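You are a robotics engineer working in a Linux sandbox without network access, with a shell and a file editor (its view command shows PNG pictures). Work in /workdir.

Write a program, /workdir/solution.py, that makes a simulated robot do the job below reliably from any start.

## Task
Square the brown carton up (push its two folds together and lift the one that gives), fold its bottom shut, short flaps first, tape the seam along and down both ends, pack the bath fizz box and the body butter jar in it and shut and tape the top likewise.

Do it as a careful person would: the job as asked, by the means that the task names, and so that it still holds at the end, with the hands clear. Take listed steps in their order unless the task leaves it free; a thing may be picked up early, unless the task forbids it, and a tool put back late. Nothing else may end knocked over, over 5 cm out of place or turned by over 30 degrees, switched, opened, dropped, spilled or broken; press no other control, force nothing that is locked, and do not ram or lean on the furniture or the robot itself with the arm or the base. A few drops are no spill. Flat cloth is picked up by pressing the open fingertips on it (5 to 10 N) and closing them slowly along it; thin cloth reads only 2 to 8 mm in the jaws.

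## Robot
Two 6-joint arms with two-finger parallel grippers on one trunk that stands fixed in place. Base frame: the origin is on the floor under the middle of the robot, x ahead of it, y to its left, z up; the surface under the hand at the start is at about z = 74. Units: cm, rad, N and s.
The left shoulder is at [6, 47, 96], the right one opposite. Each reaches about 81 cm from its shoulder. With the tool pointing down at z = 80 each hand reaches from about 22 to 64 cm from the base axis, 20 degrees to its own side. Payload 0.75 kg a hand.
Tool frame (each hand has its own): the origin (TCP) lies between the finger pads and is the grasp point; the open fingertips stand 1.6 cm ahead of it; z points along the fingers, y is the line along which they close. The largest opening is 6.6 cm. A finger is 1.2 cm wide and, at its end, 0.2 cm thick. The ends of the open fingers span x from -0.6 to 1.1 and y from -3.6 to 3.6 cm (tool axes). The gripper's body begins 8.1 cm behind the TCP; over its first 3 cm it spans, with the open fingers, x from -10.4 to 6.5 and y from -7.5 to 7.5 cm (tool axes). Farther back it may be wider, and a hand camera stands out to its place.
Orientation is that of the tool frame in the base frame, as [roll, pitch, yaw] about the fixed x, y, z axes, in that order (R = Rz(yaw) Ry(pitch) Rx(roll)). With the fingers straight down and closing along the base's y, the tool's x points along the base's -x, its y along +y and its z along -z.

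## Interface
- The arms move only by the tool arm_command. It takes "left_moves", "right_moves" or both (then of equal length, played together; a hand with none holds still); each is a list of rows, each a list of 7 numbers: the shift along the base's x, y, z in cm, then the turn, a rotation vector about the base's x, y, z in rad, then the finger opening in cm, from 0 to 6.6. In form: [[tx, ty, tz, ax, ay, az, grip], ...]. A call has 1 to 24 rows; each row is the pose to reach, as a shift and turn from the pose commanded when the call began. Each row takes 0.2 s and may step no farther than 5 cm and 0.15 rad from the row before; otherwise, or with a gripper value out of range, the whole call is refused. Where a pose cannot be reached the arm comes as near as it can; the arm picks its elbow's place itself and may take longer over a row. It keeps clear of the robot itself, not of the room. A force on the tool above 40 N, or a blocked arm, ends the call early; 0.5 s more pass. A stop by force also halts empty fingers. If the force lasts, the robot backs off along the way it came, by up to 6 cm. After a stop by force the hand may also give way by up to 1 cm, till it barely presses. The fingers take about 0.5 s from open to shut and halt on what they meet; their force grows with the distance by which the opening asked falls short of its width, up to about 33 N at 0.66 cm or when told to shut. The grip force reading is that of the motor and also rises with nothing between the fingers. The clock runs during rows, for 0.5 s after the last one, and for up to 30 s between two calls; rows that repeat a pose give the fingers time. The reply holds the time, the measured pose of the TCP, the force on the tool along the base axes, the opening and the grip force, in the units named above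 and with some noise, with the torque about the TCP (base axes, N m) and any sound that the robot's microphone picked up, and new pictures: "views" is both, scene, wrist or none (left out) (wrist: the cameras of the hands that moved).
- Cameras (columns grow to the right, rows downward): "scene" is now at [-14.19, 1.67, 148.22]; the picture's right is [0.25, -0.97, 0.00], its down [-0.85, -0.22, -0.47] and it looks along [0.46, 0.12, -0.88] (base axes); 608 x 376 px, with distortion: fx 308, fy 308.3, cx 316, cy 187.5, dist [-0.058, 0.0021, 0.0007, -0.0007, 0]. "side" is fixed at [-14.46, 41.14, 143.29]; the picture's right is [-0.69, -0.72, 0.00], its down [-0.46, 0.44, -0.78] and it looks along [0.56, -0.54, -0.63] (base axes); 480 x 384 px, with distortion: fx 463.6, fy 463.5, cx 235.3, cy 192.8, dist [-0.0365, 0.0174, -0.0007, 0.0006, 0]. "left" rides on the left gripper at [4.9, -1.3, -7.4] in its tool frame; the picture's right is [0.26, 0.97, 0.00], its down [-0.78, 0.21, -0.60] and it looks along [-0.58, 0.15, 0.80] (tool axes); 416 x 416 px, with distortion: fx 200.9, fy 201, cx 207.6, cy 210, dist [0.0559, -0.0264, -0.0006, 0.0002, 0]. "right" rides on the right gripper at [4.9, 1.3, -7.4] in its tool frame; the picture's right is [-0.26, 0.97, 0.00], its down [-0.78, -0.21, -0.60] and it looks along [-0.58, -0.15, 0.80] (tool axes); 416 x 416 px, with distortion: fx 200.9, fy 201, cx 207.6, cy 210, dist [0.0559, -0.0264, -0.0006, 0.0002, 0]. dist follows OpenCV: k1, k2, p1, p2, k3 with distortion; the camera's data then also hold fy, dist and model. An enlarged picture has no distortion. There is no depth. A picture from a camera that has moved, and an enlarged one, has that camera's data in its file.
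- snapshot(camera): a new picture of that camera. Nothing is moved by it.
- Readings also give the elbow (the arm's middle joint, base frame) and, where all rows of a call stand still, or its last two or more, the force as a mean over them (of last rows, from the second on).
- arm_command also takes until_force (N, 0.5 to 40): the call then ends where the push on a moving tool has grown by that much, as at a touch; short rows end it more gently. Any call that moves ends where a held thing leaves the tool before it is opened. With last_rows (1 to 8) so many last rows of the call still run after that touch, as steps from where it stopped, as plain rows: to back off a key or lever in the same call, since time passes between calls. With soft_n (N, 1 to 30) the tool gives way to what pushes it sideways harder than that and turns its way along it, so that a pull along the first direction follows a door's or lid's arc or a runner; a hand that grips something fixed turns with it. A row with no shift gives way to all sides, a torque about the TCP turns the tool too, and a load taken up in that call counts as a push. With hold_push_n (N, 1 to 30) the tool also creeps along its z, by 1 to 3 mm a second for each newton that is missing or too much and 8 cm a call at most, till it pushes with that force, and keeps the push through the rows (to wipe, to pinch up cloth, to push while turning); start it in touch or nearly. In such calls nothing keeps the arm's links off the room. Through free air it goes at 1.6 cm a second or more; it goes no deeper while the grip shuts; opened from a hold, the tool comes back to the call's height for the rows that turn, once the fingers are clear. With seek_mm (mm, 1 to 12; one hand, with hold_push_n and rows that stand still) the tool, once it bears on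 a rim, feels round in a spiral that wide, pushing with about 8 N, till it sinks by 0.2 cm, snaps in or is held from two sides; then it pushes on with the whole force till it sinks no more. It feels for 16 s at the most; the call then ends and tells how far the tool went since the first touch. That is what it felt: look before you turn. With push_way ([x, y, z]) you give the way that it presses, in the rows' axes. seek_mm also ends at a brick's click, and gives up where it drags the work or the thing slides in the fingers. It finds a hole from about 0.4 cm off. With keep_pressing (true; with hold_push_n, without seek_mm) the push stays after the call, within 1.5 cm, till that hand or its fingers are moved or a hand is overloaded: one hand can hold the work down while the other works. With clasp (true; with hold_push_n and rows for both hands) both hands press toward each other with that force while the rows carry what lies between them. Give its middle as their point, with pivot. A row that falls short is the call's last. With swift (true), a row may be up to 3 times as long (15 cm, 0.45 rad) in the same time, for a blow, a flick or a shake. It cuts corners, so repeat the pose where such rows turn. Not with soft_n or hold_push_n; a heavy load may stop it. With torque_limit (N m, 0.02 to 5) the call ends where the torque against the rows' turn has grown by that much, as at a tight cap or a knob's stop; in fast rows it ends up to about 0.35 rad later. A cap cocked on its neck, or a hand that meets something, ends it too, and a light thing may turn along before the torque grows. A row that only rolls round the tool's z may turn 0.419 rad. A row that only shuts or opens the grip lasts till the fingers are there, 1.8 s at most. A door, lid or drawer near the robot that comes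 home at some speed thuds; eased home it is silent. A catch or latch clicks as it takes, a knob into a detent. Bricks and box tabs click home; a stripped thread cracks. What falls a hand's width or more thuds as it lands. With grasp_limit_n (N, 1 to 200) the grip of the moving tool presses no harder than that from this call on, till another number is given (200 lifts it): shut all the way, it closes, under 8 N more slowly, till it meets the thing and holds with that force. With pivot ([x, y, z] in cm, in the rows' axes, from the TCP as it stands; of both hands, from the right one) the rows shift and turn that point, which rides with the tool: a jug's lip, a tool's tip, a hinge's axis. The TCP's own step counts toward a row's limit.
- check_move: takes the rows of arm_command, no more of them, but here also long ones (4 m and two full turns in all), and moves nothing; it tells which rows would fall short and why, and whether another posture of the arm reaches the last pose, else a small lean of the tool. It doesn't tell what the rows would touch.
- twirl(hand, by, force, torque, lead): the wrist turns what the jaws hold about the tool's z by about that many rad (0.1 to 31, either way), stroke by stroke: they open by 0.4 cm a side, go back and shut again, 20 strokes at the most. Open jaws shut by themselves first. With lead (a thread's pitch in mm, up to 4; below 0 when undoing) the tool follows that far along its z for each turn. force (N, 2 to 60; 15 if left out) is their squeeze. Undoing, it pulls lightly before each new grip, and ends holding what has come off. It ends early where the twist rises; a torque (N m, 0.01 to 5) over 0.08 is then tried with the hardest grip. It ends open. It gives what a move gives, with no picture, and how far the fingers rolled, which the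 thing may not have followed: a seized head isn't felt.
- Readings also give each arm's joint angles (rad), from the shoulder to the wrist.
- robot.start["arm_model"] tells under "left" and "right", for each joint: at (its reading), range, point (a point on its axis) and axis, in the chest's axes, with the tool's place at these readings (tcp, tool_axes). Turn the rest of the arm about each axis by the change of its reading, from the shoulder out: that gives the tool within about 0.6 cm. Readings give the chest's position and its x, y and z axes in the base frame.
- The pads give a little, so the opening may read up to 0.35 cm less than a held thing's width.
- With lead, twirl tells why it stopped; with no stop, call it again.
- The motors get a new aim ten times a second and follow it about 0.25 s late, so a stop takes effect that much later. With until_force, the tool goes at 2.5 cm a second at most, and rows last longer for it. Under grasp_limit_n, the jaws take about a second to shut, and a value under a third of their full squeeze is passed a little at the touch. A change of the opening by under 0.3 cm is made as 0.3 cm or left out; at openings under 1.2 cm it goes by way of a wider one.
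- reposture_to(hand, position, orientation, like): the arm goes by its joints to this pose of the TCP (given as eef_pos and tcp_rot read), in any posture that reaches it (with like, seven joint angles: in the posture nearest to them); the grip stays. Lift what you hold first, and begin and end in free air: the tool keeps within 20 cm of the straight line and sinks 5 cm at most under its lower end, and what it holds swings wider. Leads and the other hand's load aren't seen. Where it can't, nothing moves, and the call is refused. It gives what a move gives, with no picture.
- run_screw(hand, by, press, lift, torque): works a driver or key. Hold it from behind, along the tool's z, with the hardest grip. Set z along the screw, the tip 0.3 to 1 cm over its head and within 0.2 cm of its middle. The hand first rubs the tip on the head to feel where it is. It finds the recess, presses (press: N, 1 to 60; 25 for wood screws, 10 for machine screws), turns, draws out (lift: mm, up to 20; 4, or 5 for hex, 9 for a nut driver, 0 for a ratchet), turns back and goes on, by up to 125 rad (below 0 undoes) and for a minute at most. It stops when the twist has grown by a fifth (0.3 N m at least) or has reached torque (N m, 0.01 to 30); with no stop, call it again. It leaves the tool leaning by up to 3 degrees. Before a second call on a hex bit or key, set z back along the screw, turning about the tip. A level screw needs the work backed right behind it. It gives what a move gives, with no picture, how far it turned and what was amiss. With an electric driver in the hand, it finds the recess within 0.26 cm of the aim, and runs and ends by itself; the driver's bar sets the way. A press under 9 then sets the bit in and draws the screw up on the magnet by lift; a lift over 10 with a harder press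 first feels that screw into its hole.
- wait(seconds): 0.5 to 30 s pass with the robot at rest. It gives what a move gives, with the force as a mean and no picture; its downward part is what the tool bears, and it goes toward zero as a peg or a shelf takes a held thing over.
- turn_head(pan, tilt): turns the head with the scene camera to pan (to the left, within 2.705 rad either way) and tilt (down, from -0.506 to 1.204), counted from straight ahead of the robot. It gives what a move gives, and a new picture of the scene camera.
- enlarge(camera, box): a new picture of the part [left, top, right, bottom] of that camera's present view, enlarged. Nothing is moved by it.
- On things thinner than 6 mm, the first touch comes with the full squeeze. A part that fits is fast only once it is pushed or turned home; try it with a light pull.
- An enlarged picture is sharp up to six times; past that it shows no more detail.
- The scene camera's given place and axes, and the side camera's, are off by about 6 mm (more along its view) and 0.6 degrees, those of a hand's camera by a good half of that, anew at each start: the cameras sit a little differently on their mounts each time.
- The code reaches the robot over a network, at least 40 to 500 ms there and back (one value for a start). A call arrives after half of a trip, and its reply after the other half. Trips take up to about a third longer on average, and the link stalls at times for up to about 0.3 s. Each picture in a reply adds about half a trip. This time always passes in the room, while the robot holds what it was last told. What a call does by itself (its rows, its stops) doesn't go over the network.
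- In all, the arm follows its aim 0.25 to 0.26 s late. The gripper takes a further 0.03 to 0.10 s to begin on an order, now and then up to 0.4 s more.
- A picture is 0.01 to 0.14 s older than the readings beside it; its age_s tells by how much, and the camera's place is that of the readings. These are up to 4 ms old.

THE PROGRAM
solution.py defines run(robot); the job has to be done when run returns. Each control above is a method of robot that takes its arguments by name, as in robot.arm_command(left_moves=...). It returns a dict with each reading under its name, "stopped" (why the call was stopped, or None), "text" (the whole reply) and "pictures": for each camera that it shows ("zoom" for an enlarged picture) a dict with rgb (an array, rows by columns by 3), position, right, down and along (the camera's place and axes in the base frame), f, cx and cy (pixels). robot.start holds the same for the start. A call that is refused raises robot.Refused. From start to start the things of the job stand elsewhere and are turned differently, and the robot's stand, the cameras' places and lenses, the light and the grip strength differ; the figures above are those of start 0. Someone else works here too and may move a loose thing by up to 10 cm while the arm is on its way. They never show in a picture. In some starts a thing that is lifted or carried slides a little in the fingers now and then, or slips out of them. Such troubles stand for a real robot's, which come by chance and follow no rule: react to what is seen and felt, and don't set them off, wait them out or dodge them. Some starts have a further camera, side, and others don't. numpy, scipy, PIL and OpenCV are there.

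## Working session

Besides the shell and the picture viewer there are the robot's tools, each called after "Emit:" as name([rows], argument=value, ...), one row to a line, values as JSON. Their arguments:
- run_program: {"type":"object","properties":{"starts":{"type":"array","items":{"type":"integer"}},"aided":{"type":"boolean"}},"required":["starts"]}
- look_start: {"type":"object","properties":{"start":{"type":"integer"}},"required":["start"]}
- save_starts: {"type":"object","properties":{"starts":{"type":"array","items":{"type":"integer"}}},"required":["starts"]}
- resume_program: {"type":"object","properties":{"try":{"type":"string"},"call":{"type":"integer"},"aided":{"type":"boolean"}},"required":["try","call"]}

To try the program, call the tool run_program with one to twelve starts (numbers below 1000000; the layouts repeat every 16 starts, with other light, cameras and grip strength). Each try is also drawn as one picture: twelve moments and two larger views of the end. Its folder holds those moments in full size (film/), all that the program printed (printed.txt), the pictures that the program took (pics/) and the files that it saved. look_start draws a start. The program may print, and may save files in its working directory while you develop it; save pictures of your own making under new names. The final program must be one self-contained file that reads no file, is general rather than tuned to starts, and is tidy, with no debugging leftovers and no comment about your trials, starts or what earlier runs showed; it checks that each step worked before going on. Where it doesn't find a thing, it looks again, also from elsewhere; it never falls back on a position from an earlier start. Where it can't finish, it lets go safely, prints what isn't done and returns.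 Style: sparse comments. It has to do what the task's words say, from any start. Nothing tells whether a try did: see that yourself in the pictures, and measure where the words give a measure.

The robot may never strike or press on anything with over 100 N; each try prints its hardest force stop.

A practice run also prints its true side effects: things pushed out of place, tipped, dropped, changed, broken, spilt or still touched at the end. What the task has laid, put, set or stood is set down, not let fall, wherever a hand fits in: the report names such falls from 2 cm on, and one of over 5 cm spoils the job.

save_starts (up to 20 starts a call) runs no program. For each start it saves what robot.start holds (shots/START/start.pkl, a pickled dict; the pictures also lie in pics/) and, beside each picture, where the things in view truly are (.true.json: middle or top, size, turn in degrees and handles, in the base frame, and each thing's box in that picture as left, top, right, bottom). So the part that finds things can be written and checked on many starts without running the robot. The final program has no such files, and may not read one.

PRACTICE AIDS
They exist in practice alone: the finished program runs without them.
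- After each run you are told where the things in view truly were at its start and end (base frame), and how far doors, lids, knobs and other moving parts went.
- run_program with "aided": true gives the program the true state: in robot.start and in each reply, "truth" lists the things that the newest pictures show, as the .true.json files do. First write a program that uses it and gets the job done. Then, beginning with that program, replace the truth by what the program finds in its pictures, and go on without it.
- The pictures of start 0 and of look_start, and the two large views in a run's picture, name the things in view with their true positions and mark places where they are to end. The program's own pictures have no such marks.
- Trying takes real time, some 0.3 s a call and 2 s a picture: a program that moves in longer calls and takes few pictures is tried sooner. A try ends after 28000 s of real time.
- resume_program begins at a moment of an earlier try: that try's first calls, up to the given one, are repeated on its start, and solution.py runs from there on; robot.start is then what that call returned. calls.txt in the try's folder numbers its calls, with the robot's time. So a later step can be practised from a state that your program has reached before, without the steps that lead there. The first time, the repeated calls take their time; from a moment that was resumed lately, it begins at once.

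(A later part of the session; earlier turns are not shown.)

```bash
cd /workdir && sed -n 1,400p dev/job.py
```

```text
PARK = {('left', 1): (vec(28, 20, 107), DOWN, 6.6),
        ('right', 1): (vec(28, -29, 107), turn(X, 15) @ DOWN, 6.6),
        ('right', -1): (vec(28, -29, 107), frame(turn(X, 20) @ -Z, x=X), 6.6)}
ASIDE = (vec(30, -50, 106), *PARK['right', -1][1:])
SWING, LYING_AT = vec(39, -44, 109), vec(34.5, -7, TABLE)
FAST = dict(speed=20, spin=0.65)


def tip_at(p, R, grip=None):
    return p - TIP * R[:, 2], R, grip


def raised(pose, by):
    return pose[0] + by * Z, *pose[1:]


def inward(h, yaw, tilt):
    """A hand that leans away from the middle, with its small camera outside."""
    return turn(Z, yaw) @ frame(turn(X, -SIDE[h] * tilt) @ -Z, x=SIDE[h] * Y)


def leaning(way, tilt):
    return frame(way * np.sin(np.radians(tilt)) - Z * np.cos(np.radians(tilt)), x=-way)


def on_long_flap(c, h, angle, tilt, r=5.6, off=0.4, u=0.0):
    side = SIDE[h]
    inside, up = swept(angle, r, off)
    return tip_at(c.at(u, side * (7.7 - inside), 0.4 + up), frame(turn(c.U, -side * tilt) @ -Z, x=-side * c.V), 0)


def astride(c, angle, tilt, opening, r=5.7, ahead=0.0):
    """The right fingers about the right flap; the outer one is `ahead` of its face."""
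    inside, up = swept(angle, r, 0.18 - ahead)
    R = frame(turn(c.U, tilt) @ -Z, x=-c.U)
    return tip_at(c.at(7.3, inside - 7.7, 0.4 + up) + R[:, 1] * opening / 2, R, opening)


def on_end(c, h, u, v, up, opening=6.6, lean=26):
    """Fingers spread along the carton, with the one nearer to the robot at u, v, up."""
    side = SIDE[h]
    M = turn(c.U, -13 if h == 'left' else 24) @ turn(c.V, -side * lean)
    return tip_at(c.at(u, v, up) + M @ c.U * opening / 2, frame(M @ -Z, x=M @ c.V * -side), opening)


def on_far_flap(c, angle):
    """In the end the second finger stands behind the far wall, where it keeps the carton from sliding."""
    inside, up = swept(angle, np.interp(angle, (30, 100), (5.9, 4.6)), 0.3)
    inside += np.interp(angle, (0, 15, 45, 75), (0, 0.8, 0.8, 0))
    return on_end(c, 'right', 10.68 - inside, -0.5, up, np.interp(angle, (15, 60), (1, 5.6)),
                  np.interp(angle, (0, 60), (12, 25)))


def on_near_flap(c, angle):
    inside, up = swept(angle, 5.9, 0.3)
    return on_end(c, 'left', inside - 10.68, np.interp(angle, (40, 90), (-0.3, 2.3)), up)


def on_last_flap(c, angle, r=None):
    """The open left hand ends with a fingertip on each long flap."""
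    inside, up = swept(angle, r or np.interp(angle, (-50, 30, 90), (6.2, 5.6, 4.3)), 0.3)
    M = turn(c.U, -np.interp(angle, (-60, 0, 75), (32, 20, 0))) @ turn(c.V, -np.interp(angle, (0, 80), (0, 30)))
    return tip_at(c.at(-6.5, 7.7 - inside, 0.4 + up) - 3.3 * M @ c.V, frame(M @ -Z, x=M @ -c.U), 6.6)


def seen(what, found):
    if found is None:
        raise Trouble(f'the {what} is not to be seen')
    return found


def check_unmoved(before, now):
    if np.linalg.norm(now.mid - before.mid) > 1.5 or abs(wrap(now.yaw - before.yaw)) > 6:
        raise Trouble('the carton has been moved')


def stands(c, goal, distance, yaw, skew):
    return (c.roll == goal.roll and np.linalg.norm(c.mid - goal.mid) < distance
            and abs(c.yaw - goal.yaw) < yaw and abs(c.skew) < skew)


class Job:
    """Each step starts from a new look, so that it can be tried again."""

    def __init__(self, robot):
        self.rig = Rig(robot)
        self.eyes = Eyes(self.rig)
        self.flat = self.carton = self.span = None
        self.gun = self.gun_place = self.held = self.picked_at = None
        self.goods = {}
        self.pinned = False

    def both(self, *steps, **options):
        rig = self.rig
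        rig.move({h: [step[h] for step in steps] for h in steps[0]}, **options)
        stopped = rig.read['stopped']
        for h in HANDS:
            if rig.arm[h].load and rig.read[h + '_gripper_force'] < 4:
                self.pause(1.5)
            if rig.arm[h].load and rig.opening(h) < 1:
                rig.arm[h].load = None
                raise Dropped(f'the {h} hand has lost what it held')
        if stopped:
            raise Stopped(stopped)

    def path(self, h, *poses, **options):
        self.both(*[{h: pose} for pose in poses], **options)

    def fly(self, poses):
        """Through free air; an arm that ends far off has lost its commanded pose."""
        for _ in range(2):
            self.both(poses, free=True, **FAST)
            lost = [h for h in poses if np.linalg.norm(self.rig.lag(h)) > 1.2]
            if not lost:
                return
            for h in lost:
                self.rig.repose(h)

    def pause(self, seconds):
        self.rig.take(self.rig.robot.wait(seconds=seconds))

    def park(self, *hands):
        self.fly({h: PARK[h, np.sign(self.rig.arm[h].q[4])] for h in hands or HANDS})

    def retreat(self, *hands):
        """Draws empty hands back along their fingers and parks them; a hand that holds something only rises."""
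        rig = self.rig
        for h in hands:
            loaded = rig.arm[h].load
            back = rig.pos(h) - (0 if loaded else 4) * rig.rot(h)[:, 2]
            grip = 0 if loaded else max(rig.opening(h) + 1, 3)
            with suppress(Trouble):
                rig.move({h: [(rig.pos(h), None, grip), (back, None, None)]}, speed=5, grasp_limit_n=12 if loaded and h == 'left' else 200)
                rig.go(h, vec(*back[:2], max(back[2], 112 if loaded and h == 'right' else 103)), speed=10)
        for h in hands:
            if not rig.arm[h].load:
                rig.repose(h)
                rig.swing({h: PARK[h, 1]}, 1, **FAST)
        self.pinned &= 'left' not in hands

    def persist(self, step, hands):
        for tries_left in (3, 2, 1, 0):
            try:
                return step()
            except Trouble:
                if not tries_left:
                    raise
                self.retreat(*hands)

    def pinch(self, across):
        """How far the two hands are held apart against their aims."""
        return (self.rig.lag('left') - self.rig.lag('right')) @ across

    def squeeze(self, hands, across, first, last, force):
        """Brings the hands together step by step; the gap at which they press, or None."""
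        for gap in np.arange(first, last, -0.2):
            self.both(hands(gap), speed=2)
            pinch = self.pinch(across)
            if pinch > force / 10 or pinch > 0.3 and (self.rig.force('left') - self.rig.force('right')) @ across > 2 * force:
                return gap

    def touch_down(self, hands):
        """The heights, as they are read, at which the fingertips meet the table."""
        rig, height, floor = self.rig, dict.fromkeys(HANDS, 1.5), {}
        while len(floor) < 2:
            before = {h: rig.tip(h)[2] for h in HANDS if h not in floor}
            for h in before:
                height[h] -= 0.2
            self.both(hands(height), speed=2)
            for h, z in before.items():
                pressing = rig.lag(h)[2] > 0.2 or rig.force(h)[2] > 12
                if pressing and z - rig.tip(h)[2] < 0.07 or rig.force(h)[2] > 18 or height[h] < -1.5:
                    floor[h] = rig.tip(h)[2] - TABLE
        return floor

    def look(self, flaps=None, loose=OPEN):
        guess = replace(self.carton, flaps=flaps or self.carton.flaps)
        self.carton = seen('carton', self.eyes.carton(guess, loose))
        return self.carton

    def look_flat(self):
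        self.flat = seen('flat carton', self.eyes.flat(self.flat))
        return self.flat

    def look_for(self, name):
        good = self.eyes.good(name, self.goods.get(name))
        if good is None:
            self.fly({'left': (vec(26, 40, 110), DOWN, 6.6)})
            good = self.eyes.good(name)
            self.park('left')
        self.goods[name] = seen(name, good)
        return good

    def survey(self):
        for h in HANDS:
            self.rig.repose(h)
        self.rig.swing({'right': ASIDE}, -1, **FAST)
        self.park('left')
        self.eyes.calibrate()
        box, jar = self.look_for('box'), self.look_for('jar')
        p, R = self.gun = self.gun_place = seen('tape gun', self.eyes.gun())
        goods = min(jar.top[1] - 2.9, box.top[1] - np.abs(heading(box.yaw))[:2] @ (2.4, 6.3))
        self.span = (p + R @ vec(12.9, 2.6, 0))[1] + 5.4, goods

    def drag(self, flat, goal, angle):
        """Slides and turns the flat carton under two fingertips."""
        across = heading(90 - angle / 2)
        reach = 1 / np.max(np.abs(turn(Z, -flat.yaw) @ across)[:2] / (13, 8.5))

        def hands(k, z):
            mid, arm = flat.mid + (goal - flat.mid) * k, turn(Z, angle * k) @ across * reach
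            return {h: tip_at(mid + s * arm + z * Z, inward(h, 0, 22), 0) for h, s in SIDE.items()}

        self.fly(hands(0, 12))
        self.both(hands(0, 2.5))
        check_unmoved(flat, self.look_flat())
        self.flat = Flat(goal, flat.yaw + angle)
        press = dict(hold_push_n=4, push_way=[0, 0, -1])
        self.both(*[hands(0, 2.5)] * 10, **press)
        self.both(*[hands(k, 2.5) for k in np.linspace(0, 1, 7)[1:]], speed=7, **press)
        self.both(hands(1, 6), speed=6)
        for h in HANDS:
            self.rig.repose(h)
        self.both(hands(1, 14), speed=20)
        self.park()

    def arrange(self):
        """Brings the flat carton between the hands, with a fold toward each."""
        right, left = self.span
        low, high = right + 22.5, left - 30
        goal = vec(34, min(max(low, -10), high) if low < high else (low + high) / 2, TABLE)
        middle = vec(38.5, (left + right) / 2, TABLE)
        for _ in range(6):
            flat = self.look_flat()
            angle = wrap(-90 - flat.yaw)
            if abs(angle) < 7 and np.all(np.abs(flat.mid - goal)[:2] < (3, 1.5)):
                return flat
            if abs(angle) > 35 and np.linalg.norm(flat.mid - middle) > 3:
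                self.drag(flat, middle, 0)
            else:
                self.drag(flat, goal if abs(angle) < 110 else middle, np.clip(angle, -100, 100))
        raise Trouble('the flat carton does not slide into place')

    def lift_fold(self, flat, rise):
        """Pushes the folds together, level with their creases, and lifts the right one. True if it gave."""
        rig, yaw = self.rig, flat.yaw + 90
        V = heading(yaw + 90)

        def folds(y, height, up=0.0):
            return {h: tip_at(flat.mid + SIDE[h] * y * V + (height[h] + up * (h == 'right')) * Z, inward(h, yaw, 22), 0)
                    for h in HANDS}

        def apart():
            return np.linalg.norm(rig.tip('left') - rig.tip('right'))

        high, low = dict.fromkeys(HANDS, 12), dict.fromkeys(HANDS, 1.75)
        self.fly(folds(20.2, high))
        self.both(folds(20.2, {h: 4 for h in HANDS}))
        check_unmoved(flat, self.look_flat())
        self.both(folds(20.2, low))
        rig.settle(*HANDS)
        floor = self.touch_down(lambda height: folds(20.2, height))
        self.both(folds(19.9, {h: z + 0.4 for h, z in floor.items()}, 0.3), folds(19.2, floor, rise), speed=2)
        pushed = y = self.squeeze(lambda y: folds(y, floor, rise), V, 18.6, 16.3, 20)
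        if pushed:
            flat_span, pinch = apart(), self.pinch(V)
            for up, share in ((1.5, 1), (3, 1), (4.3, 0.9), (5.4, 0.8), (6.4, 0.7), (7.2, 0.6)):
                y -= np.clip((pinch * share - self.pinch(V)) / 2, 0, 0.5) + up / 50
                self.both(folds(y, floor, rise + up), speed=2.5)
            if 0.55 < flat_span - apart() < 2.8:
                return True
            self.both(folds(pushed + 0.4, floor, rise + 0.5), speed=3)
        self.both(folds(20, low), folds(20, high), speed=8)
        self.park()
        return False

    def bend_square(self, flat):
        """Carries the two folds on till the carton is past square, and lays it on a short wall."""
        rig, yaw = self.rig, flat.yaw + 90
        U, V = heading(yaw), heading(yaw + 90)

        def folds(corner, rise, k=1.0, under=1.0, inside=0.1):
            slopes = rise, corner - rise
            tilts = np.interp(rise, (10, 65), (22, 40)), np.interp(rise, (25, 65, 76), (22, 38, 50))
            foot = (flat.mid - 3 * V) * (1 - k) + (LYING_AT + 7.5 * V) * k
            poses = {}
            for (h, side), wall, slope, tilt in zip(SIDE.items(), (21, 15), slopes, tilts):
                fold = foot + turn(U, side * slope) @ V * side * wall + side * V * (corner / 400 - inside)
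                R = inward(h, yaw, tilt)
                below = turn(U, -side * min(tilt, 90 - slope)) @ -Z * under
                poses[h] = tip_at(fold + below + 0.6 * R[:, 0], R, 0)
            return poses

        off = {h: rig.pos(h) - pose[0] for h, pose in folds(29, 0, 0, 0, 0).items()}

        def carry(*state):
            self.both({h: (p + off[h], R, 0) for h, (p, R, _) in folds(*state).items()}, speed=5)
            for h in HANDS:
                if rig.force(h)[2] > 15:
                    off[h] += 0.7 * rig.lag(h)[2] * Z

        for corner in (37, 46, 56, 68, 80, 92, 104, 114, 122, 127, 130, 133, 136, 139, 142):
            carry(corner, np.interp(corner, (29, 60, 135), (0, 20, 67)), np.interp(corner, (45, 114), (0, 1)),
                  np.interp(corner, (29, 56, 92, 122), (0, 0.5, 0.8, 1.6)), np.interp(corner, (35, 60), (0.4, 0.1)))
            if corner > 120 and self.pinch(V) > 0.6:
                break
        self.pause(20)
        for corner, rise in ((124, 69), (114, 72), (106, 76), (100, 80), (95, 84)):
            carry(corner, rise, 1, np.interp(corner, (95, 114), (0.8, 1.6)))
        left, right = (rig.arm[h].p for h in HANDS)
        self.both({'left': (left + V, None, None), 'right': (right - 4 * V, None, None)}, speed=3)
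        self.both({'left': (left + 9 * V + 8 * Z, None, None), 'right': (right - 9 * V + 22 * Z, None, None)}, speed=20)
        self.park()

    def square_up(self):
        for rise in (0.4, 0.25, 0.55, 0.4, 0.1, 0.3):
            self.carton = self.carton and self.eyes.carton(self.carton)
            if self.carton:
                return
            flat = self.arrange()
            if self.lift_fold(flat, rise):
                self.carton = Carton(LYING_AT, flat.yaw + 90, LYING, 5)
                self.bend_square(flat)
        raise Trouble('the carton does not open')

    def roll_over(self, first, goal, grasp, thumb, lean, force):
        """Clasps the long walls and turns the carton to the goal; a shut hand serves as a pivot."""
        rig, start = self.rig, self.carton
        angle, soft = goal.roll - first, first == LYING
        outline = np.array([(u, 0, z) for u in (-11.9 if soft else -4.5, 11.9) for z in (-10.85, 10.85)])
        wide = 8 * np.tan(np.radians(min(abs(start.skew), 35))) * (start.roll == LYING)

        def hands(share, lift, gap, end=goal):
            k = np.interp(share, (0, 1), ((start.roll - first) / angle, 1))
            A = turn(Z, start.yaw + (end.yaw - start.yaw) * share)
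            Q = A @ turn(Y, first + angle * k)
            mid = start.mid + (end.mid - start.mid) * share + (lift - (outline @ Q[2]).min()) * Z + Q @ grasp
            poses = {}
            for h in HANDS:
                pivot = h == 'left' and not soft
                x = -Z if pivot else A @ turn(Y, thumb + angle * k) @ Z
                out, t = SIDE[h] * A @ Y, np.radians(np.interp(k, (0, 0.1, 0.85, 1), lean[h]))
                wall = out * (7.87 + gap + 0.6 * abs(np.sin(t))) - SIDE[h] * np.radians(end.skew) * 7.5 * A @ X
                poses[h] = tip_at(mid + wall, frame(x * np.sin(t) - out * np.cos(t), x=x), 0 if pivot else 6.6)
            return poses

        rig.swing(hands(0, 14, 7), -1, **FAST)
        check_unmoved(start, self.look())
        self.both(hands(0, 0, 3.5 + wide / 2))
        rig.settle(*HANDS)
        self.both(hands(0, 0, 1.2), speed=4)
        gap = self.squeeze(lambda gap: hands(0, 0, gap), start.V, 0.4, -3, force)
        if gap is None:
            raise Trouble('the carton is not between the hands')
        pinch = self.pinch(start.V)
        self.both(hands(0, 3, gap), speed=4)
        for ks in np.linspace(0, 1, angle // 10 + 1)[1:].reshape(-1, 3):
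            gap -= np.clip((pinch - self.pinch(start.V)) / 2, 0, 0.2) * soft
            self.both(*[hands(k, np.interp(k, (0.8, 1), (3, 1.3)), gap) for k in ks], speed=8)
        self.carton = end = goal
        for lift in np.arange(0.7, -2.5 if soft else 0, -0.4):
            self.both(hands(1, lift, gap), speed=3)
            if max(rig.lag(h)[2] for h in HANDS) > 0.05:
                break
        for _ in range(3 * soft):
            c = self.eyes.carton(self.carton)
            if c is None or stands(c, goal, 0.8, 3, 1.8) or not stands(c, goal, 5, 14, 22):
                break
            new = Carton(end.mid + np.clip(goal.mid - c.mid, -3, 3), end.yaw + np.clip(goal.yaw - c.yaw, -6, 6),
                         goal.roll, end.skew - c.skew)
            self.both(hands(1, lift + 0.6, gap, end), hands(1, lift + 0.6, gap, new), hands(1, lift, gap, new), speed=2.5)
            end = new
        self.both(hands(1, lift, 3, end), speed=3)
        self.both(hands(1, 16, 7, end), speed=20)
        rig.swing({h: PARK[h, 1] for h in HANDS}, 1, **FAST)

    def stand_up(self):
        def stance():
            c = self.carton
            self.carton = c and self.eyes.stance(replace(c, roll=LYING), replace(c, roll=BOTTOM_UP))
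            return self.carton

        goal = Carton(vec(32.5, -6, TABLE), -14, BOTTOM_UP)
        if not stance():
            self.square_up()
        self.roll_over(LYING, goal, vec(-2, 0, 3.5), 90, {'left': (0, 0, 0, 0), 'right': (0, 0, 0, 0)}, 15)
        if not stands(seen('carton', stance()), goal, 3, 8, 5):
            raise Trouble('the carton does not stand square in its place')

    def turn_over(self):
        def stance():
            """Its outline is the same either way up; the tape tells which."""
            guesses = [replace(self.carton, roll=roll, flaps=SHUT) for roll in (BOTTOM_UP, ON_END)]
            c = seen('carton', self.eyes.stance(*guesses))
            self.carton = c if c.roll == ON_END or self.eyes.taped(c) else replace(c, roll=TOP_UP, flaps=OPEN)
            return self.carton

        goal = Carton(vec(36.5, np.clip(self.span[1] - 14, -6, -4), TABLE), -18, TOP_UP)
```

```bash
cd /workdir && sed -n 401,770p dev/job.py
```

```text
        stance()
        self.roll_over(BOTTOM_UP, goal, vec(1, 0, 0), 17, {'left': (30, 25, 25, 48), 'right': (-12, -9, 15, 20)}, 19)
        if not stands(stance(), goal, 3.8, 9, 5):
            raise Trouble('the carton does not stand top up in its place')

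    def splay(self):
        """Bends the long flaps outward, so that they stay out of the way."""
        c = self.look(loose=(8, 8, 0, 0))

        def hands(angle, up=0.0):
            return {h: raised(on_long_flap(c, h, angle, 22, off=-0.6), up) for h in HANDS}

        if max(c.flaps[:2]) < -35:
            return
        self.fly(hands(20, 7))
        check_unmoved(c, self.look())
        self.both(hands(20))
        self.rig.settle(*HANDS)
        self.both(*map(hands, range(0, -106, -15)), speed=7)
        self.both(hands(-80), hands(-50, 1), hands(-50, 9), speed=12)
        self.park()
        if max(self.look((-50, -50, 0, 0), (15, 15, 0, 0)).flaps[:2]) > -35:
            raise Trouble('a long flap does not stay out')

    def make_room(self):
        """Pushes the carton away, till the gun fits in between it and the robot."""
        for _ in range(3):
            c = self.look(loose=(4, 4, 4, 4))
            short = 37 - c.mid[0]
            if short < 1:
                return
            self.fly({'left': on_end(c, 'left', -13, 3, 13)})
            self.path('left', on_end(c, 'left', -13, 0, -1.5))
            self.rig.settle('left')
            self.path('left', on_end(c, 'left', min(short, 4) - 11, 0, -1.5), speed=3)
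            self.path('left', on_end(c, 'left', min(short, 4) - 13, 0, -1), on_end(c, 'left', -12, 3, 13))
            self.park('left')
        raise Trouble('the carton does not slide')

    def fold_short_flaps(self):
        """Ends with a left fingertip on each of them."""
        rig, c = self.rig, self.look(loose=(4, 4, 10, 10))
        self.fly({'left': on_end(c, 'left', -13, 3, 13), 'right': on_end(c, 'right', 12.7, -4, 11, 1, 12)})
        check_unmoved(c, self.look())
        self.both({'left': on_end(c, 'left', -13, -0.5, 0.3), 'right': on_end(c, 'right', 12.7, -0.5, 5.9, 1, 12)})
        rig.settle(*HANDS)
        self.path('left', on_end(c, 'left', -11, -0.5, 0), speed=4)
        self.path('right', *[on_far_flap(c, a) for a in (0, 15, 30, 45, 60, 75, 90, 100)], speed=5)
        self.path('left', on_end(c, 'left', -11.8, -0.5, 1), on_end(c, 'left', -11.8, -0.3, 5.9), speed=8)
        self.path('left', *[on_near_flap(c, a) for a in range(0, 91, 15)], speed=5)
        self.path('left', *[on_end(c, 'left', u, 2.3, up) for u, up in ((-3.6, -0.9), (-2.4, -2), (-1.3, -3.1))], speed=4)
        self.path('right', on_end(c, 'right', 7, -1, 3, 5.6), on_end(c, 'right', 9, -8, 10, 5.6), speed=8)
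        self.fly({'right': raised(astride(c, -50, 40, 4.5, 12, -2), 3)})
        if min(self.look((*c.flaps[:2], 95, 103), (4, 4, 20, 20)).flaps[2:]) < 45:
            raise Trouble('a short flap is not down')

    def fold_right_flap(self):
        """The right hand takes it by its far end, and stays on it."""
        rig, c = self.rig, self.look(loose=(0, 10, 0, 0))
        start = c.flaps[1]
        self.fly({'right': raised(astride(c, start, -start, 4.5, 12, -2), 2)})
        self.path('right', astride(c, start, -start, 4.5, 10, -2))
        rig.settle('right')
        self.path('right', astride(c, start, -start, 4.5, ahead=-2), speed=6)
        self.path('right', astride(c, start, -start, 0, ahead=0.18), grasp_limit_n=4)
        self.pause(1)
        self.path('right', *[astride(c, a, np.interp(a, (-90, -10, 42), (90, 10, -8)), 0, ahead=0.18)
                             for a in np.linspace(start, 42, 9)], speed=6)
        self.path('right', astride(c, 45, 0, 3.5, 5.5), grasp_limit_n=200, speed=3)
        self.path('right', *[astride(c, a, tilt, 3.5, r) for a, tilt, r in
                             ((55, 12, 5.4), (65, 24, 5.3), (78, 35, 5.2), (90, 35, 5))], speed=5)
        self.path('right', astride(c, 90, 35, 3.5, 5, 0.8), speed=3)
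        if self.look((c.flaps[0], 85, 90, 90), (4, 15, 0, 0)).flaps[1] < 45:
            raise Trouble('the right flap is not down')
        self.path('left', on_end(c, 'left', -2, 2.5, 0), on_end(c, 'left', -3, 4, 9), speed=8)

    def fold_left_flap(self):
        self.fly({'left': raised(on_last_flap(self.carton, -62, r=10), 6)})
        c = self.look(loose=(10, 4, 0, 0))
        self.path('left', on_last_flap(c, -75, r=9.5))
        self.path('left', *[on_last_flap(c, a) for a in range(-75, 91, 15)], speed=6)
        self.path('left', raised(on_last_flap(c, 90), -1), speed=3)
        if self.look((88, 88, 90, 90), (15, 4, 0, 0)).flaps[0] < 45:
            raise Trouble('the left flap is not down')
        self.pinned = True
        self.path('right', astride(c, 90, 35, 3.5, 5, -3), astride(c, 90, 35, 3.5, 0, -12), speed=10)
        self.park('right')

    def pin(self):
        """Sees to it that the left hand keeps both long flaps down."""
        if not self.pinned or min(self.look(loose=(6, 6, 0, 0)).flaps[:2]) < 65:
            self.retreat('left')
            c = self.look(loose=(15, 15, 0, 0))
            self.fly({'left': raised(on_last_flap(c, 90), 9)})
            self.rig.settle('left')
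            self.path('left', raised(on_last_flap(c, 90), -1), speed=4)
            self.pinned = True
        return self.look(SHUT)

    def gauge(self):
        """Measures how the gun sits in the right hand."""
        self.held = seen('gun in the hand', self.eyes.held_gun(self.rig.pos('right'), self.rig.rot('right')))

    def on_handle(self, gun, pitch, up=0.0, grip=0.0):
        """The right hand on the gun's handle, which is raised while the head rests on the table."""
        origin, G = gun
        head, q = vec(24, 0, -2.9), self.rig.arm['right'].ik(origin + G @ GRIP, G @ frame(-Z, x=X), 1, 0.3)
        roll = 0 if q is None else np.sign(q[5]) * np.interp(abs(q[5]), (2.6, 3), (0, 10))
        p = origin + G @ (head + turn(Y, pitch) @ (GRIP - head))
        return p + up * Z, G @ frame(turn(X, roll * np.interp(pitch, (0, 15), (1, 0.4))) @ -Z, x=X), grip

    def swing_gun(self, roll):
        """Turns the hanging gun round, clear of everything, till the last joint is near this angle."""
        arm = self.rig.arm['right']
        q = arm.ik(SWING, DOWN)
        self.path('right', *[(*arm.fk(np.r_[q[:5], k]), 0) for k in np.linspace(arm.q[5], roll, 4)[1:]],
                  free=True, **FAST)

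    def look_for_gun(self):
        """A gun that someone has moved has its place there from then on."""
        gun = seen('tape gun', self.eyes.gun(self.gun))
        if self.gun and np.linalg.norm(gun[0] - self.gun[0]) > 3:
            self.gun_place = gun
        self.gun = gun
        return gun

    def take_gun(self):
        """A light grip lets the gun tip till its handle bears on the hand; then it sits firmly."""
        rig, arm = self.rig, self.rig.arm['right']
        self.fly({'right': ASIDE})
        gun = self.look_for_gun()
        p, R, _ = above = self.on_handle(gun, 0, 16, 5.5)
        q = arm.ik(p, R, 1, 0.3)
        if q is None:
            raise Trouble('the tape gun is out of reach')
        self.fly({'right': (*arm.fk((arm.q + q) / 2), 5.5)})
        self.fly({'right': above})
        self.path('right', self.on_handle(gun, 0, 6, 5.5))
        rig.settle('right')
        if not self.eyes.gun_stays(gun):
            raise Trouble('the tape gun has been moved')
        self.gun = None
        self.path('right', self.on_handle(gun, 0, 0, 5.5), speed=6)
        self.path('right', self.on_handle(gun, 0), grasp_limit_n=14)
        self.pause(1)
        if rig.opening('right') < 1.5:
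            raise Trouble('the handle is not in the hand')
        self.held = -TIPPED @ HELD_AT, TIPPED
        self.path('right', *[self.on_handle(gun, pitch) for pitch in range(10, 51, 10)], speed=6)
        arm.load = 3.5, self.held[0] + TIPPED @ vec(10, 1.5, 0)
        self.path('right', self.on_handle(gun, 50, 3), speed=4)
        self.path('right', self.on_handle(gun, 50, 4), grasp_limit_n=200, speed=2)
        p, R, _ = self.on_handle(gun, 50, 10)
        self.path('right', (p, R, 0), (SWING, R, 0))

    def lay_gun_down(self):
        rig, (origin, G) = self.rig, self.gun_place
        gun = origin + G @ X * (GRIP + self.held[1].T @ self.held[0])[0] * -0.8, G
        above = self.on_handle(gun, 50, 12)
        self.swing_gun(rig.arm['right'].ik(*above[:2], 1, 0.3)[5])
        self.fly({'right': above})
        self.path('right', self.on_handle(gun, 50, 3))
        rig.settle('right')
        self.path('right', self.on_handle(gun, 50), speed=4)
        rig.arm['right'].load = None
        self.path('right', *[self.on_handle(gun, pitch) for pitch in range(40, -1, -10)], speed=6)
        self.path('right', self.on_handle(gun, 0, -0.5), *[self.on_handle(gun, 0, -0.5, 5.5)] * 2)
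        self.path('right', self.on_handle(gun, 0, 16, 5.5))
        self.fly({'right': ASIDE})

    def put_gun_back(self):
        if not self.rig.arm['right'].load:
            self.take_gun()
        self.lay_gun_down()
        origin, G = self.gun = seen('tape gun', self.eyes.gun(self.gun_place))
        off = origin - self.gun_place[0] + (G - self.gun_place[1]) @ vec(9, 0, 0)
        if np.linalg.norm(off) > 4 or G[:, 0] @ self.gun_place[1][:, 0] < 0.93:
            raise Trouble('the tape gun is not back in its place')

    def tape(self):
        """Runs the gun up the far end, along the seam and down the near end."""
        rig = self.rig
        if not rig.arm['right'].load:
            self.take_gun()
        self.swing_gun(-1.5)
        c = self.pin()

        def roller(u, up, lean, v=0.0):
            R = turn(Z, c.yaw) @ turn(Y, 90 - lean) @ turn(X, 90) @ self.held[1].T
            return c.at(u, v, up) - R @ (self.held[0] + self.held[1] @ ROLLER), R, 0

        def run(*points, speed=3):
            self.path('right', *[roller(*point) for point in points], speed=speed)

        def place(*point):
            rig.settle('right')
            self.gauge()
            run(point)
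            rig.settle('right')

        def on_wall(side, u, heights, lean):
            """The torque at the wrist tells how hard the roller presses."""
            for up in heights:
                if rig.lag('right')[2] < 1.2:
                    run((side * u, up, lean, 0.6 * side))
                missing = 0.95 + side * vec(*rig.read['right_ft_torque']) @ c.V
                if missing > 0 and (side < 0 or up > heights[0]):
                    u -= min(2.5 * missing, 0.8)
                    run((side * u, up, lean, 0.6 * side))
                yield listen()

        def on_top(up, *points):
            for u, lean in points:
                run((u, up, lean), speed=4)
                up += np.clip(rig.lag('right')[2] - 1.8, -0.8, 0.8)
                if rig.lag('right') @ c.U > 2:
                    raise Trouble('the roller has caught')
            return up

        def steady(u, up):
            return tip_at(c.at(u, 5.3, up), turn(c.U, -40) @ frame(turn(c.V, 5) @ -Z, x=-c.U), 0)

        def listen():
            heard, rig.heard = rig.heard, ''
            return heard

        clear = 95 - c.at(0, 0, 0)[2]
        self.fly({'right': roller(12, clear, 3, -24)})
        self.gauge()
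        run((14.5, 3, 3, -12), (14.5, -4.8, 3), speed=10)
        place(14, -5, 3, 0.3)
        listen()
        sounds = [*on_wall(1, 8.7, (-5, -2.8, 0.2), 0)]
        run((11, 0.9, 2), (11.5, 3.8, 6))
        self.gauge()
        run((8.8, 3.4, 3))
        up = on_top(0, (8.8, 2), (6, 1), (2, 0))
        sounds.append(listen())
        self.pinned = False
        rig.shift('left', 3 * Z, speed=6)
        self.path('left', tip_at(c.at(-6, 3, 4), frame(turn(c.V, -10) @ -Z, x=-c.U), 0), steady(-5, 4), steady(1, 3))
        self.path('left', steady(1, -1.2), speed=4)
        up = on_top(up, (-4, 2), (-10, 6))
        run((-11.3, up + 0.3, 10), (-12.8, 1, 15), (-14, 1.5, 30))
        sounds.append(listen())
        run((-14, 0.5, 60), speed=5)
        place(-13.3, 0, 60, -0.4)
        sounds += on_wall(-1, 9.3, (0, -1.6, -3.1), 60)
        run((-13.5, -2.5, 57), (-15, 4, 45), speed=6)
        self.path('left', steady(1, 3), raised(steady(1, 3), 6))
        self.park('left')
        run((-10, max(4, clear - 5), 25, -4), (4, clear, 0, -20), speed=14)
        self.gauge()
        c = self.look(loose=(6, 6, 0, 0))
        unbroken = 'rip' in sounds[0] + sounds[1] and 'snap' not in ''.join(sounds[2:6])
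        if not unbroken or min(c.flaps[:2]) < 70 or not self.eyes.taped(c):
            raise Trouble('the strip of tape is not whole')
        self.carton = replace(c, flaps=SHUT)

    def pick(self, name, good, tilt, off, force):
        """Takes a thing by its top with the left hand, which leans back by `tilt`."""
        rig, arm = self.rig, self.rig.arm['left']
        away = unit((good.top - arm.shoulder) * (1, 1, 0))
        way = turn(Z, 60) @ away if name == 'jar' else heading(good.yaw) * np.sign(heading(good.yaw) @ away)
        behind = 2.5 * way * (name == 'jar')
        p = good.top - 0.6 * Z + off * way
        self.fly({'left': (vec(*p[:2], 97), leaning(way, tilt), 6.6)})
        self.path('left', (p + 4 * Z - behind, None, None))
        rig.settle('left')
        error = seen(name, self.eyes.close_up(name, good)).top - good.top
        p += error - way * (error @ way) * (name == 'box') - error[2] / 2 * Z
        self.path('left', (p + 3.5 * Z - behind, None, None), speed=4)
        rig.settle('left')
        self.path('left', (p - behind, None, None), (p, None, None), speed=4)
        self.path('left', (None, None, 0), grasp_limit_n=force)
        self.pause(0.5)
        if rig.opening('left') < 4:
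            raise Trouble(f'the {name} is not in the hand')
        arm.load, self.picked_at = (1.5, np.zeros(3)), (p, arm.R, 0)
        self.path('left', (vec(*p[:2], 97), None, None), speed=10)

    def release(self):
        self.rig.arm['left'].load = None
        self.path('left', (None, None, min(6.6, self.rig.opening('left') + 1)), grasp_limit_n=200)

    def pack(self, name, tilt, off, force, u, v, slide):
        rig, c = self.rig, self.look(loose=(4, 4, 4, 4))

        def inside(du, dv, up):
            return c.at(u + off + du, v + dv, up - 8.3 + self.goods[name].height), leaning(c.U, tilt), None

        def in_place(good):
            """The box has to leave room for the jar."""
            return good and (name == 'jar' or (good.top - c.mid) @ (c.U + 0.7 * c.V) < -3.2)

        if not rig.arm['left'].load:
            good = self.eyes.packed(name, c)
            if in_place(good):
                return
            self.pick(name, good or self.look_for(name), tilt, off, force)
        self.path('left', inside(0, 4 - v, 18))
        rig.settle('left')
        c = self.look()
        self.path('left', inside(0, 0, 6), speed=8)
        self.path('left', inside(0, 0, 0.3), inside(slide, 0, 0), speed=4)
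        self.release()
        self.path('left', inside(0, 0, 6), speed=6)
        self.path('left', inside(-1, 4 - v, 16))
        self.park('left')
        c = self.look()
        if not in_place(self.eyes.packed(name, c)):
            raise Trouble(f'the {name} is not in its place in the carton')

    def pack_box(self):
        self.pack('box', 12, 0.8, 20, -2.4, -2.2, -0.8)

    def pack_jar(self):
        self.pack('jar', 30, 0, 13, 6.5, 2, 0.3)

    def let_go(self):
        """Sets down what the hands still hold, and clears them away."""
        self.retreat(*HANDS)
        if self.rig.arm['right'].load:
            self.lay_gun_down()
        if self.rig.arm['left'].load:
            self.path('left', raised(self.picked_at, 18))
            self.path('left', self.picked_at, speed=5)
            self.release()
            self.retreat('left')

    def steps(self):
        """What is to be done: the goal, a step toward it, and the hands that back off if it goes wrong."""
        def shut(end):
            return [(f'fold the {end} shut', self.splay, HANDS),
                    (f'fold the {end} shut', self.fold_short_flaps, HANDS),
                    (f'fold the {end} shut', self.fold_right_flap, ['right']),
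                    (f'fold the {end} shut', self.fold_left_flap, ['left']),
                    (f'tape the {end}', self.tape, ['right']),
                    ('put the tape gun back', self.put_gun_back, ['right'])]

        return [('find the things', self.survey, HANDS),
                ('square the carton up', self.square_up, HANDS),
                ('stand it bottom up', self.stand_up, HANDS),
                *shut('bottom'),
                ('turn it over', self.turn_over, HANDS),
                ('open the top', self.splay, HANDS),
                ('pack the bath fizz box', self.pack_box, ['left']),
                ('pack the body butter jar', self.pack_jar, ['left']),
                ('fold the top shut', self.make_room, ['left']),
                *shut('top')]


def run(robot):
    job = Job(robot)
    steps = job.steps()
    for i, (_, step, hands) in enumerate(steps):
        try:
            job.persist(step, hands)
        except (Trouble, robot.Refused) as trouble:
            print(f'Stopped: {trouble}. Not done:', ', '.join(dict.fromkeys(goal for goal, *_ in steps[i:])))
            with suppress(Trouble, robot.Refused):
                job.let_go()
            return
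    print('The carton is packed and taped.')
```

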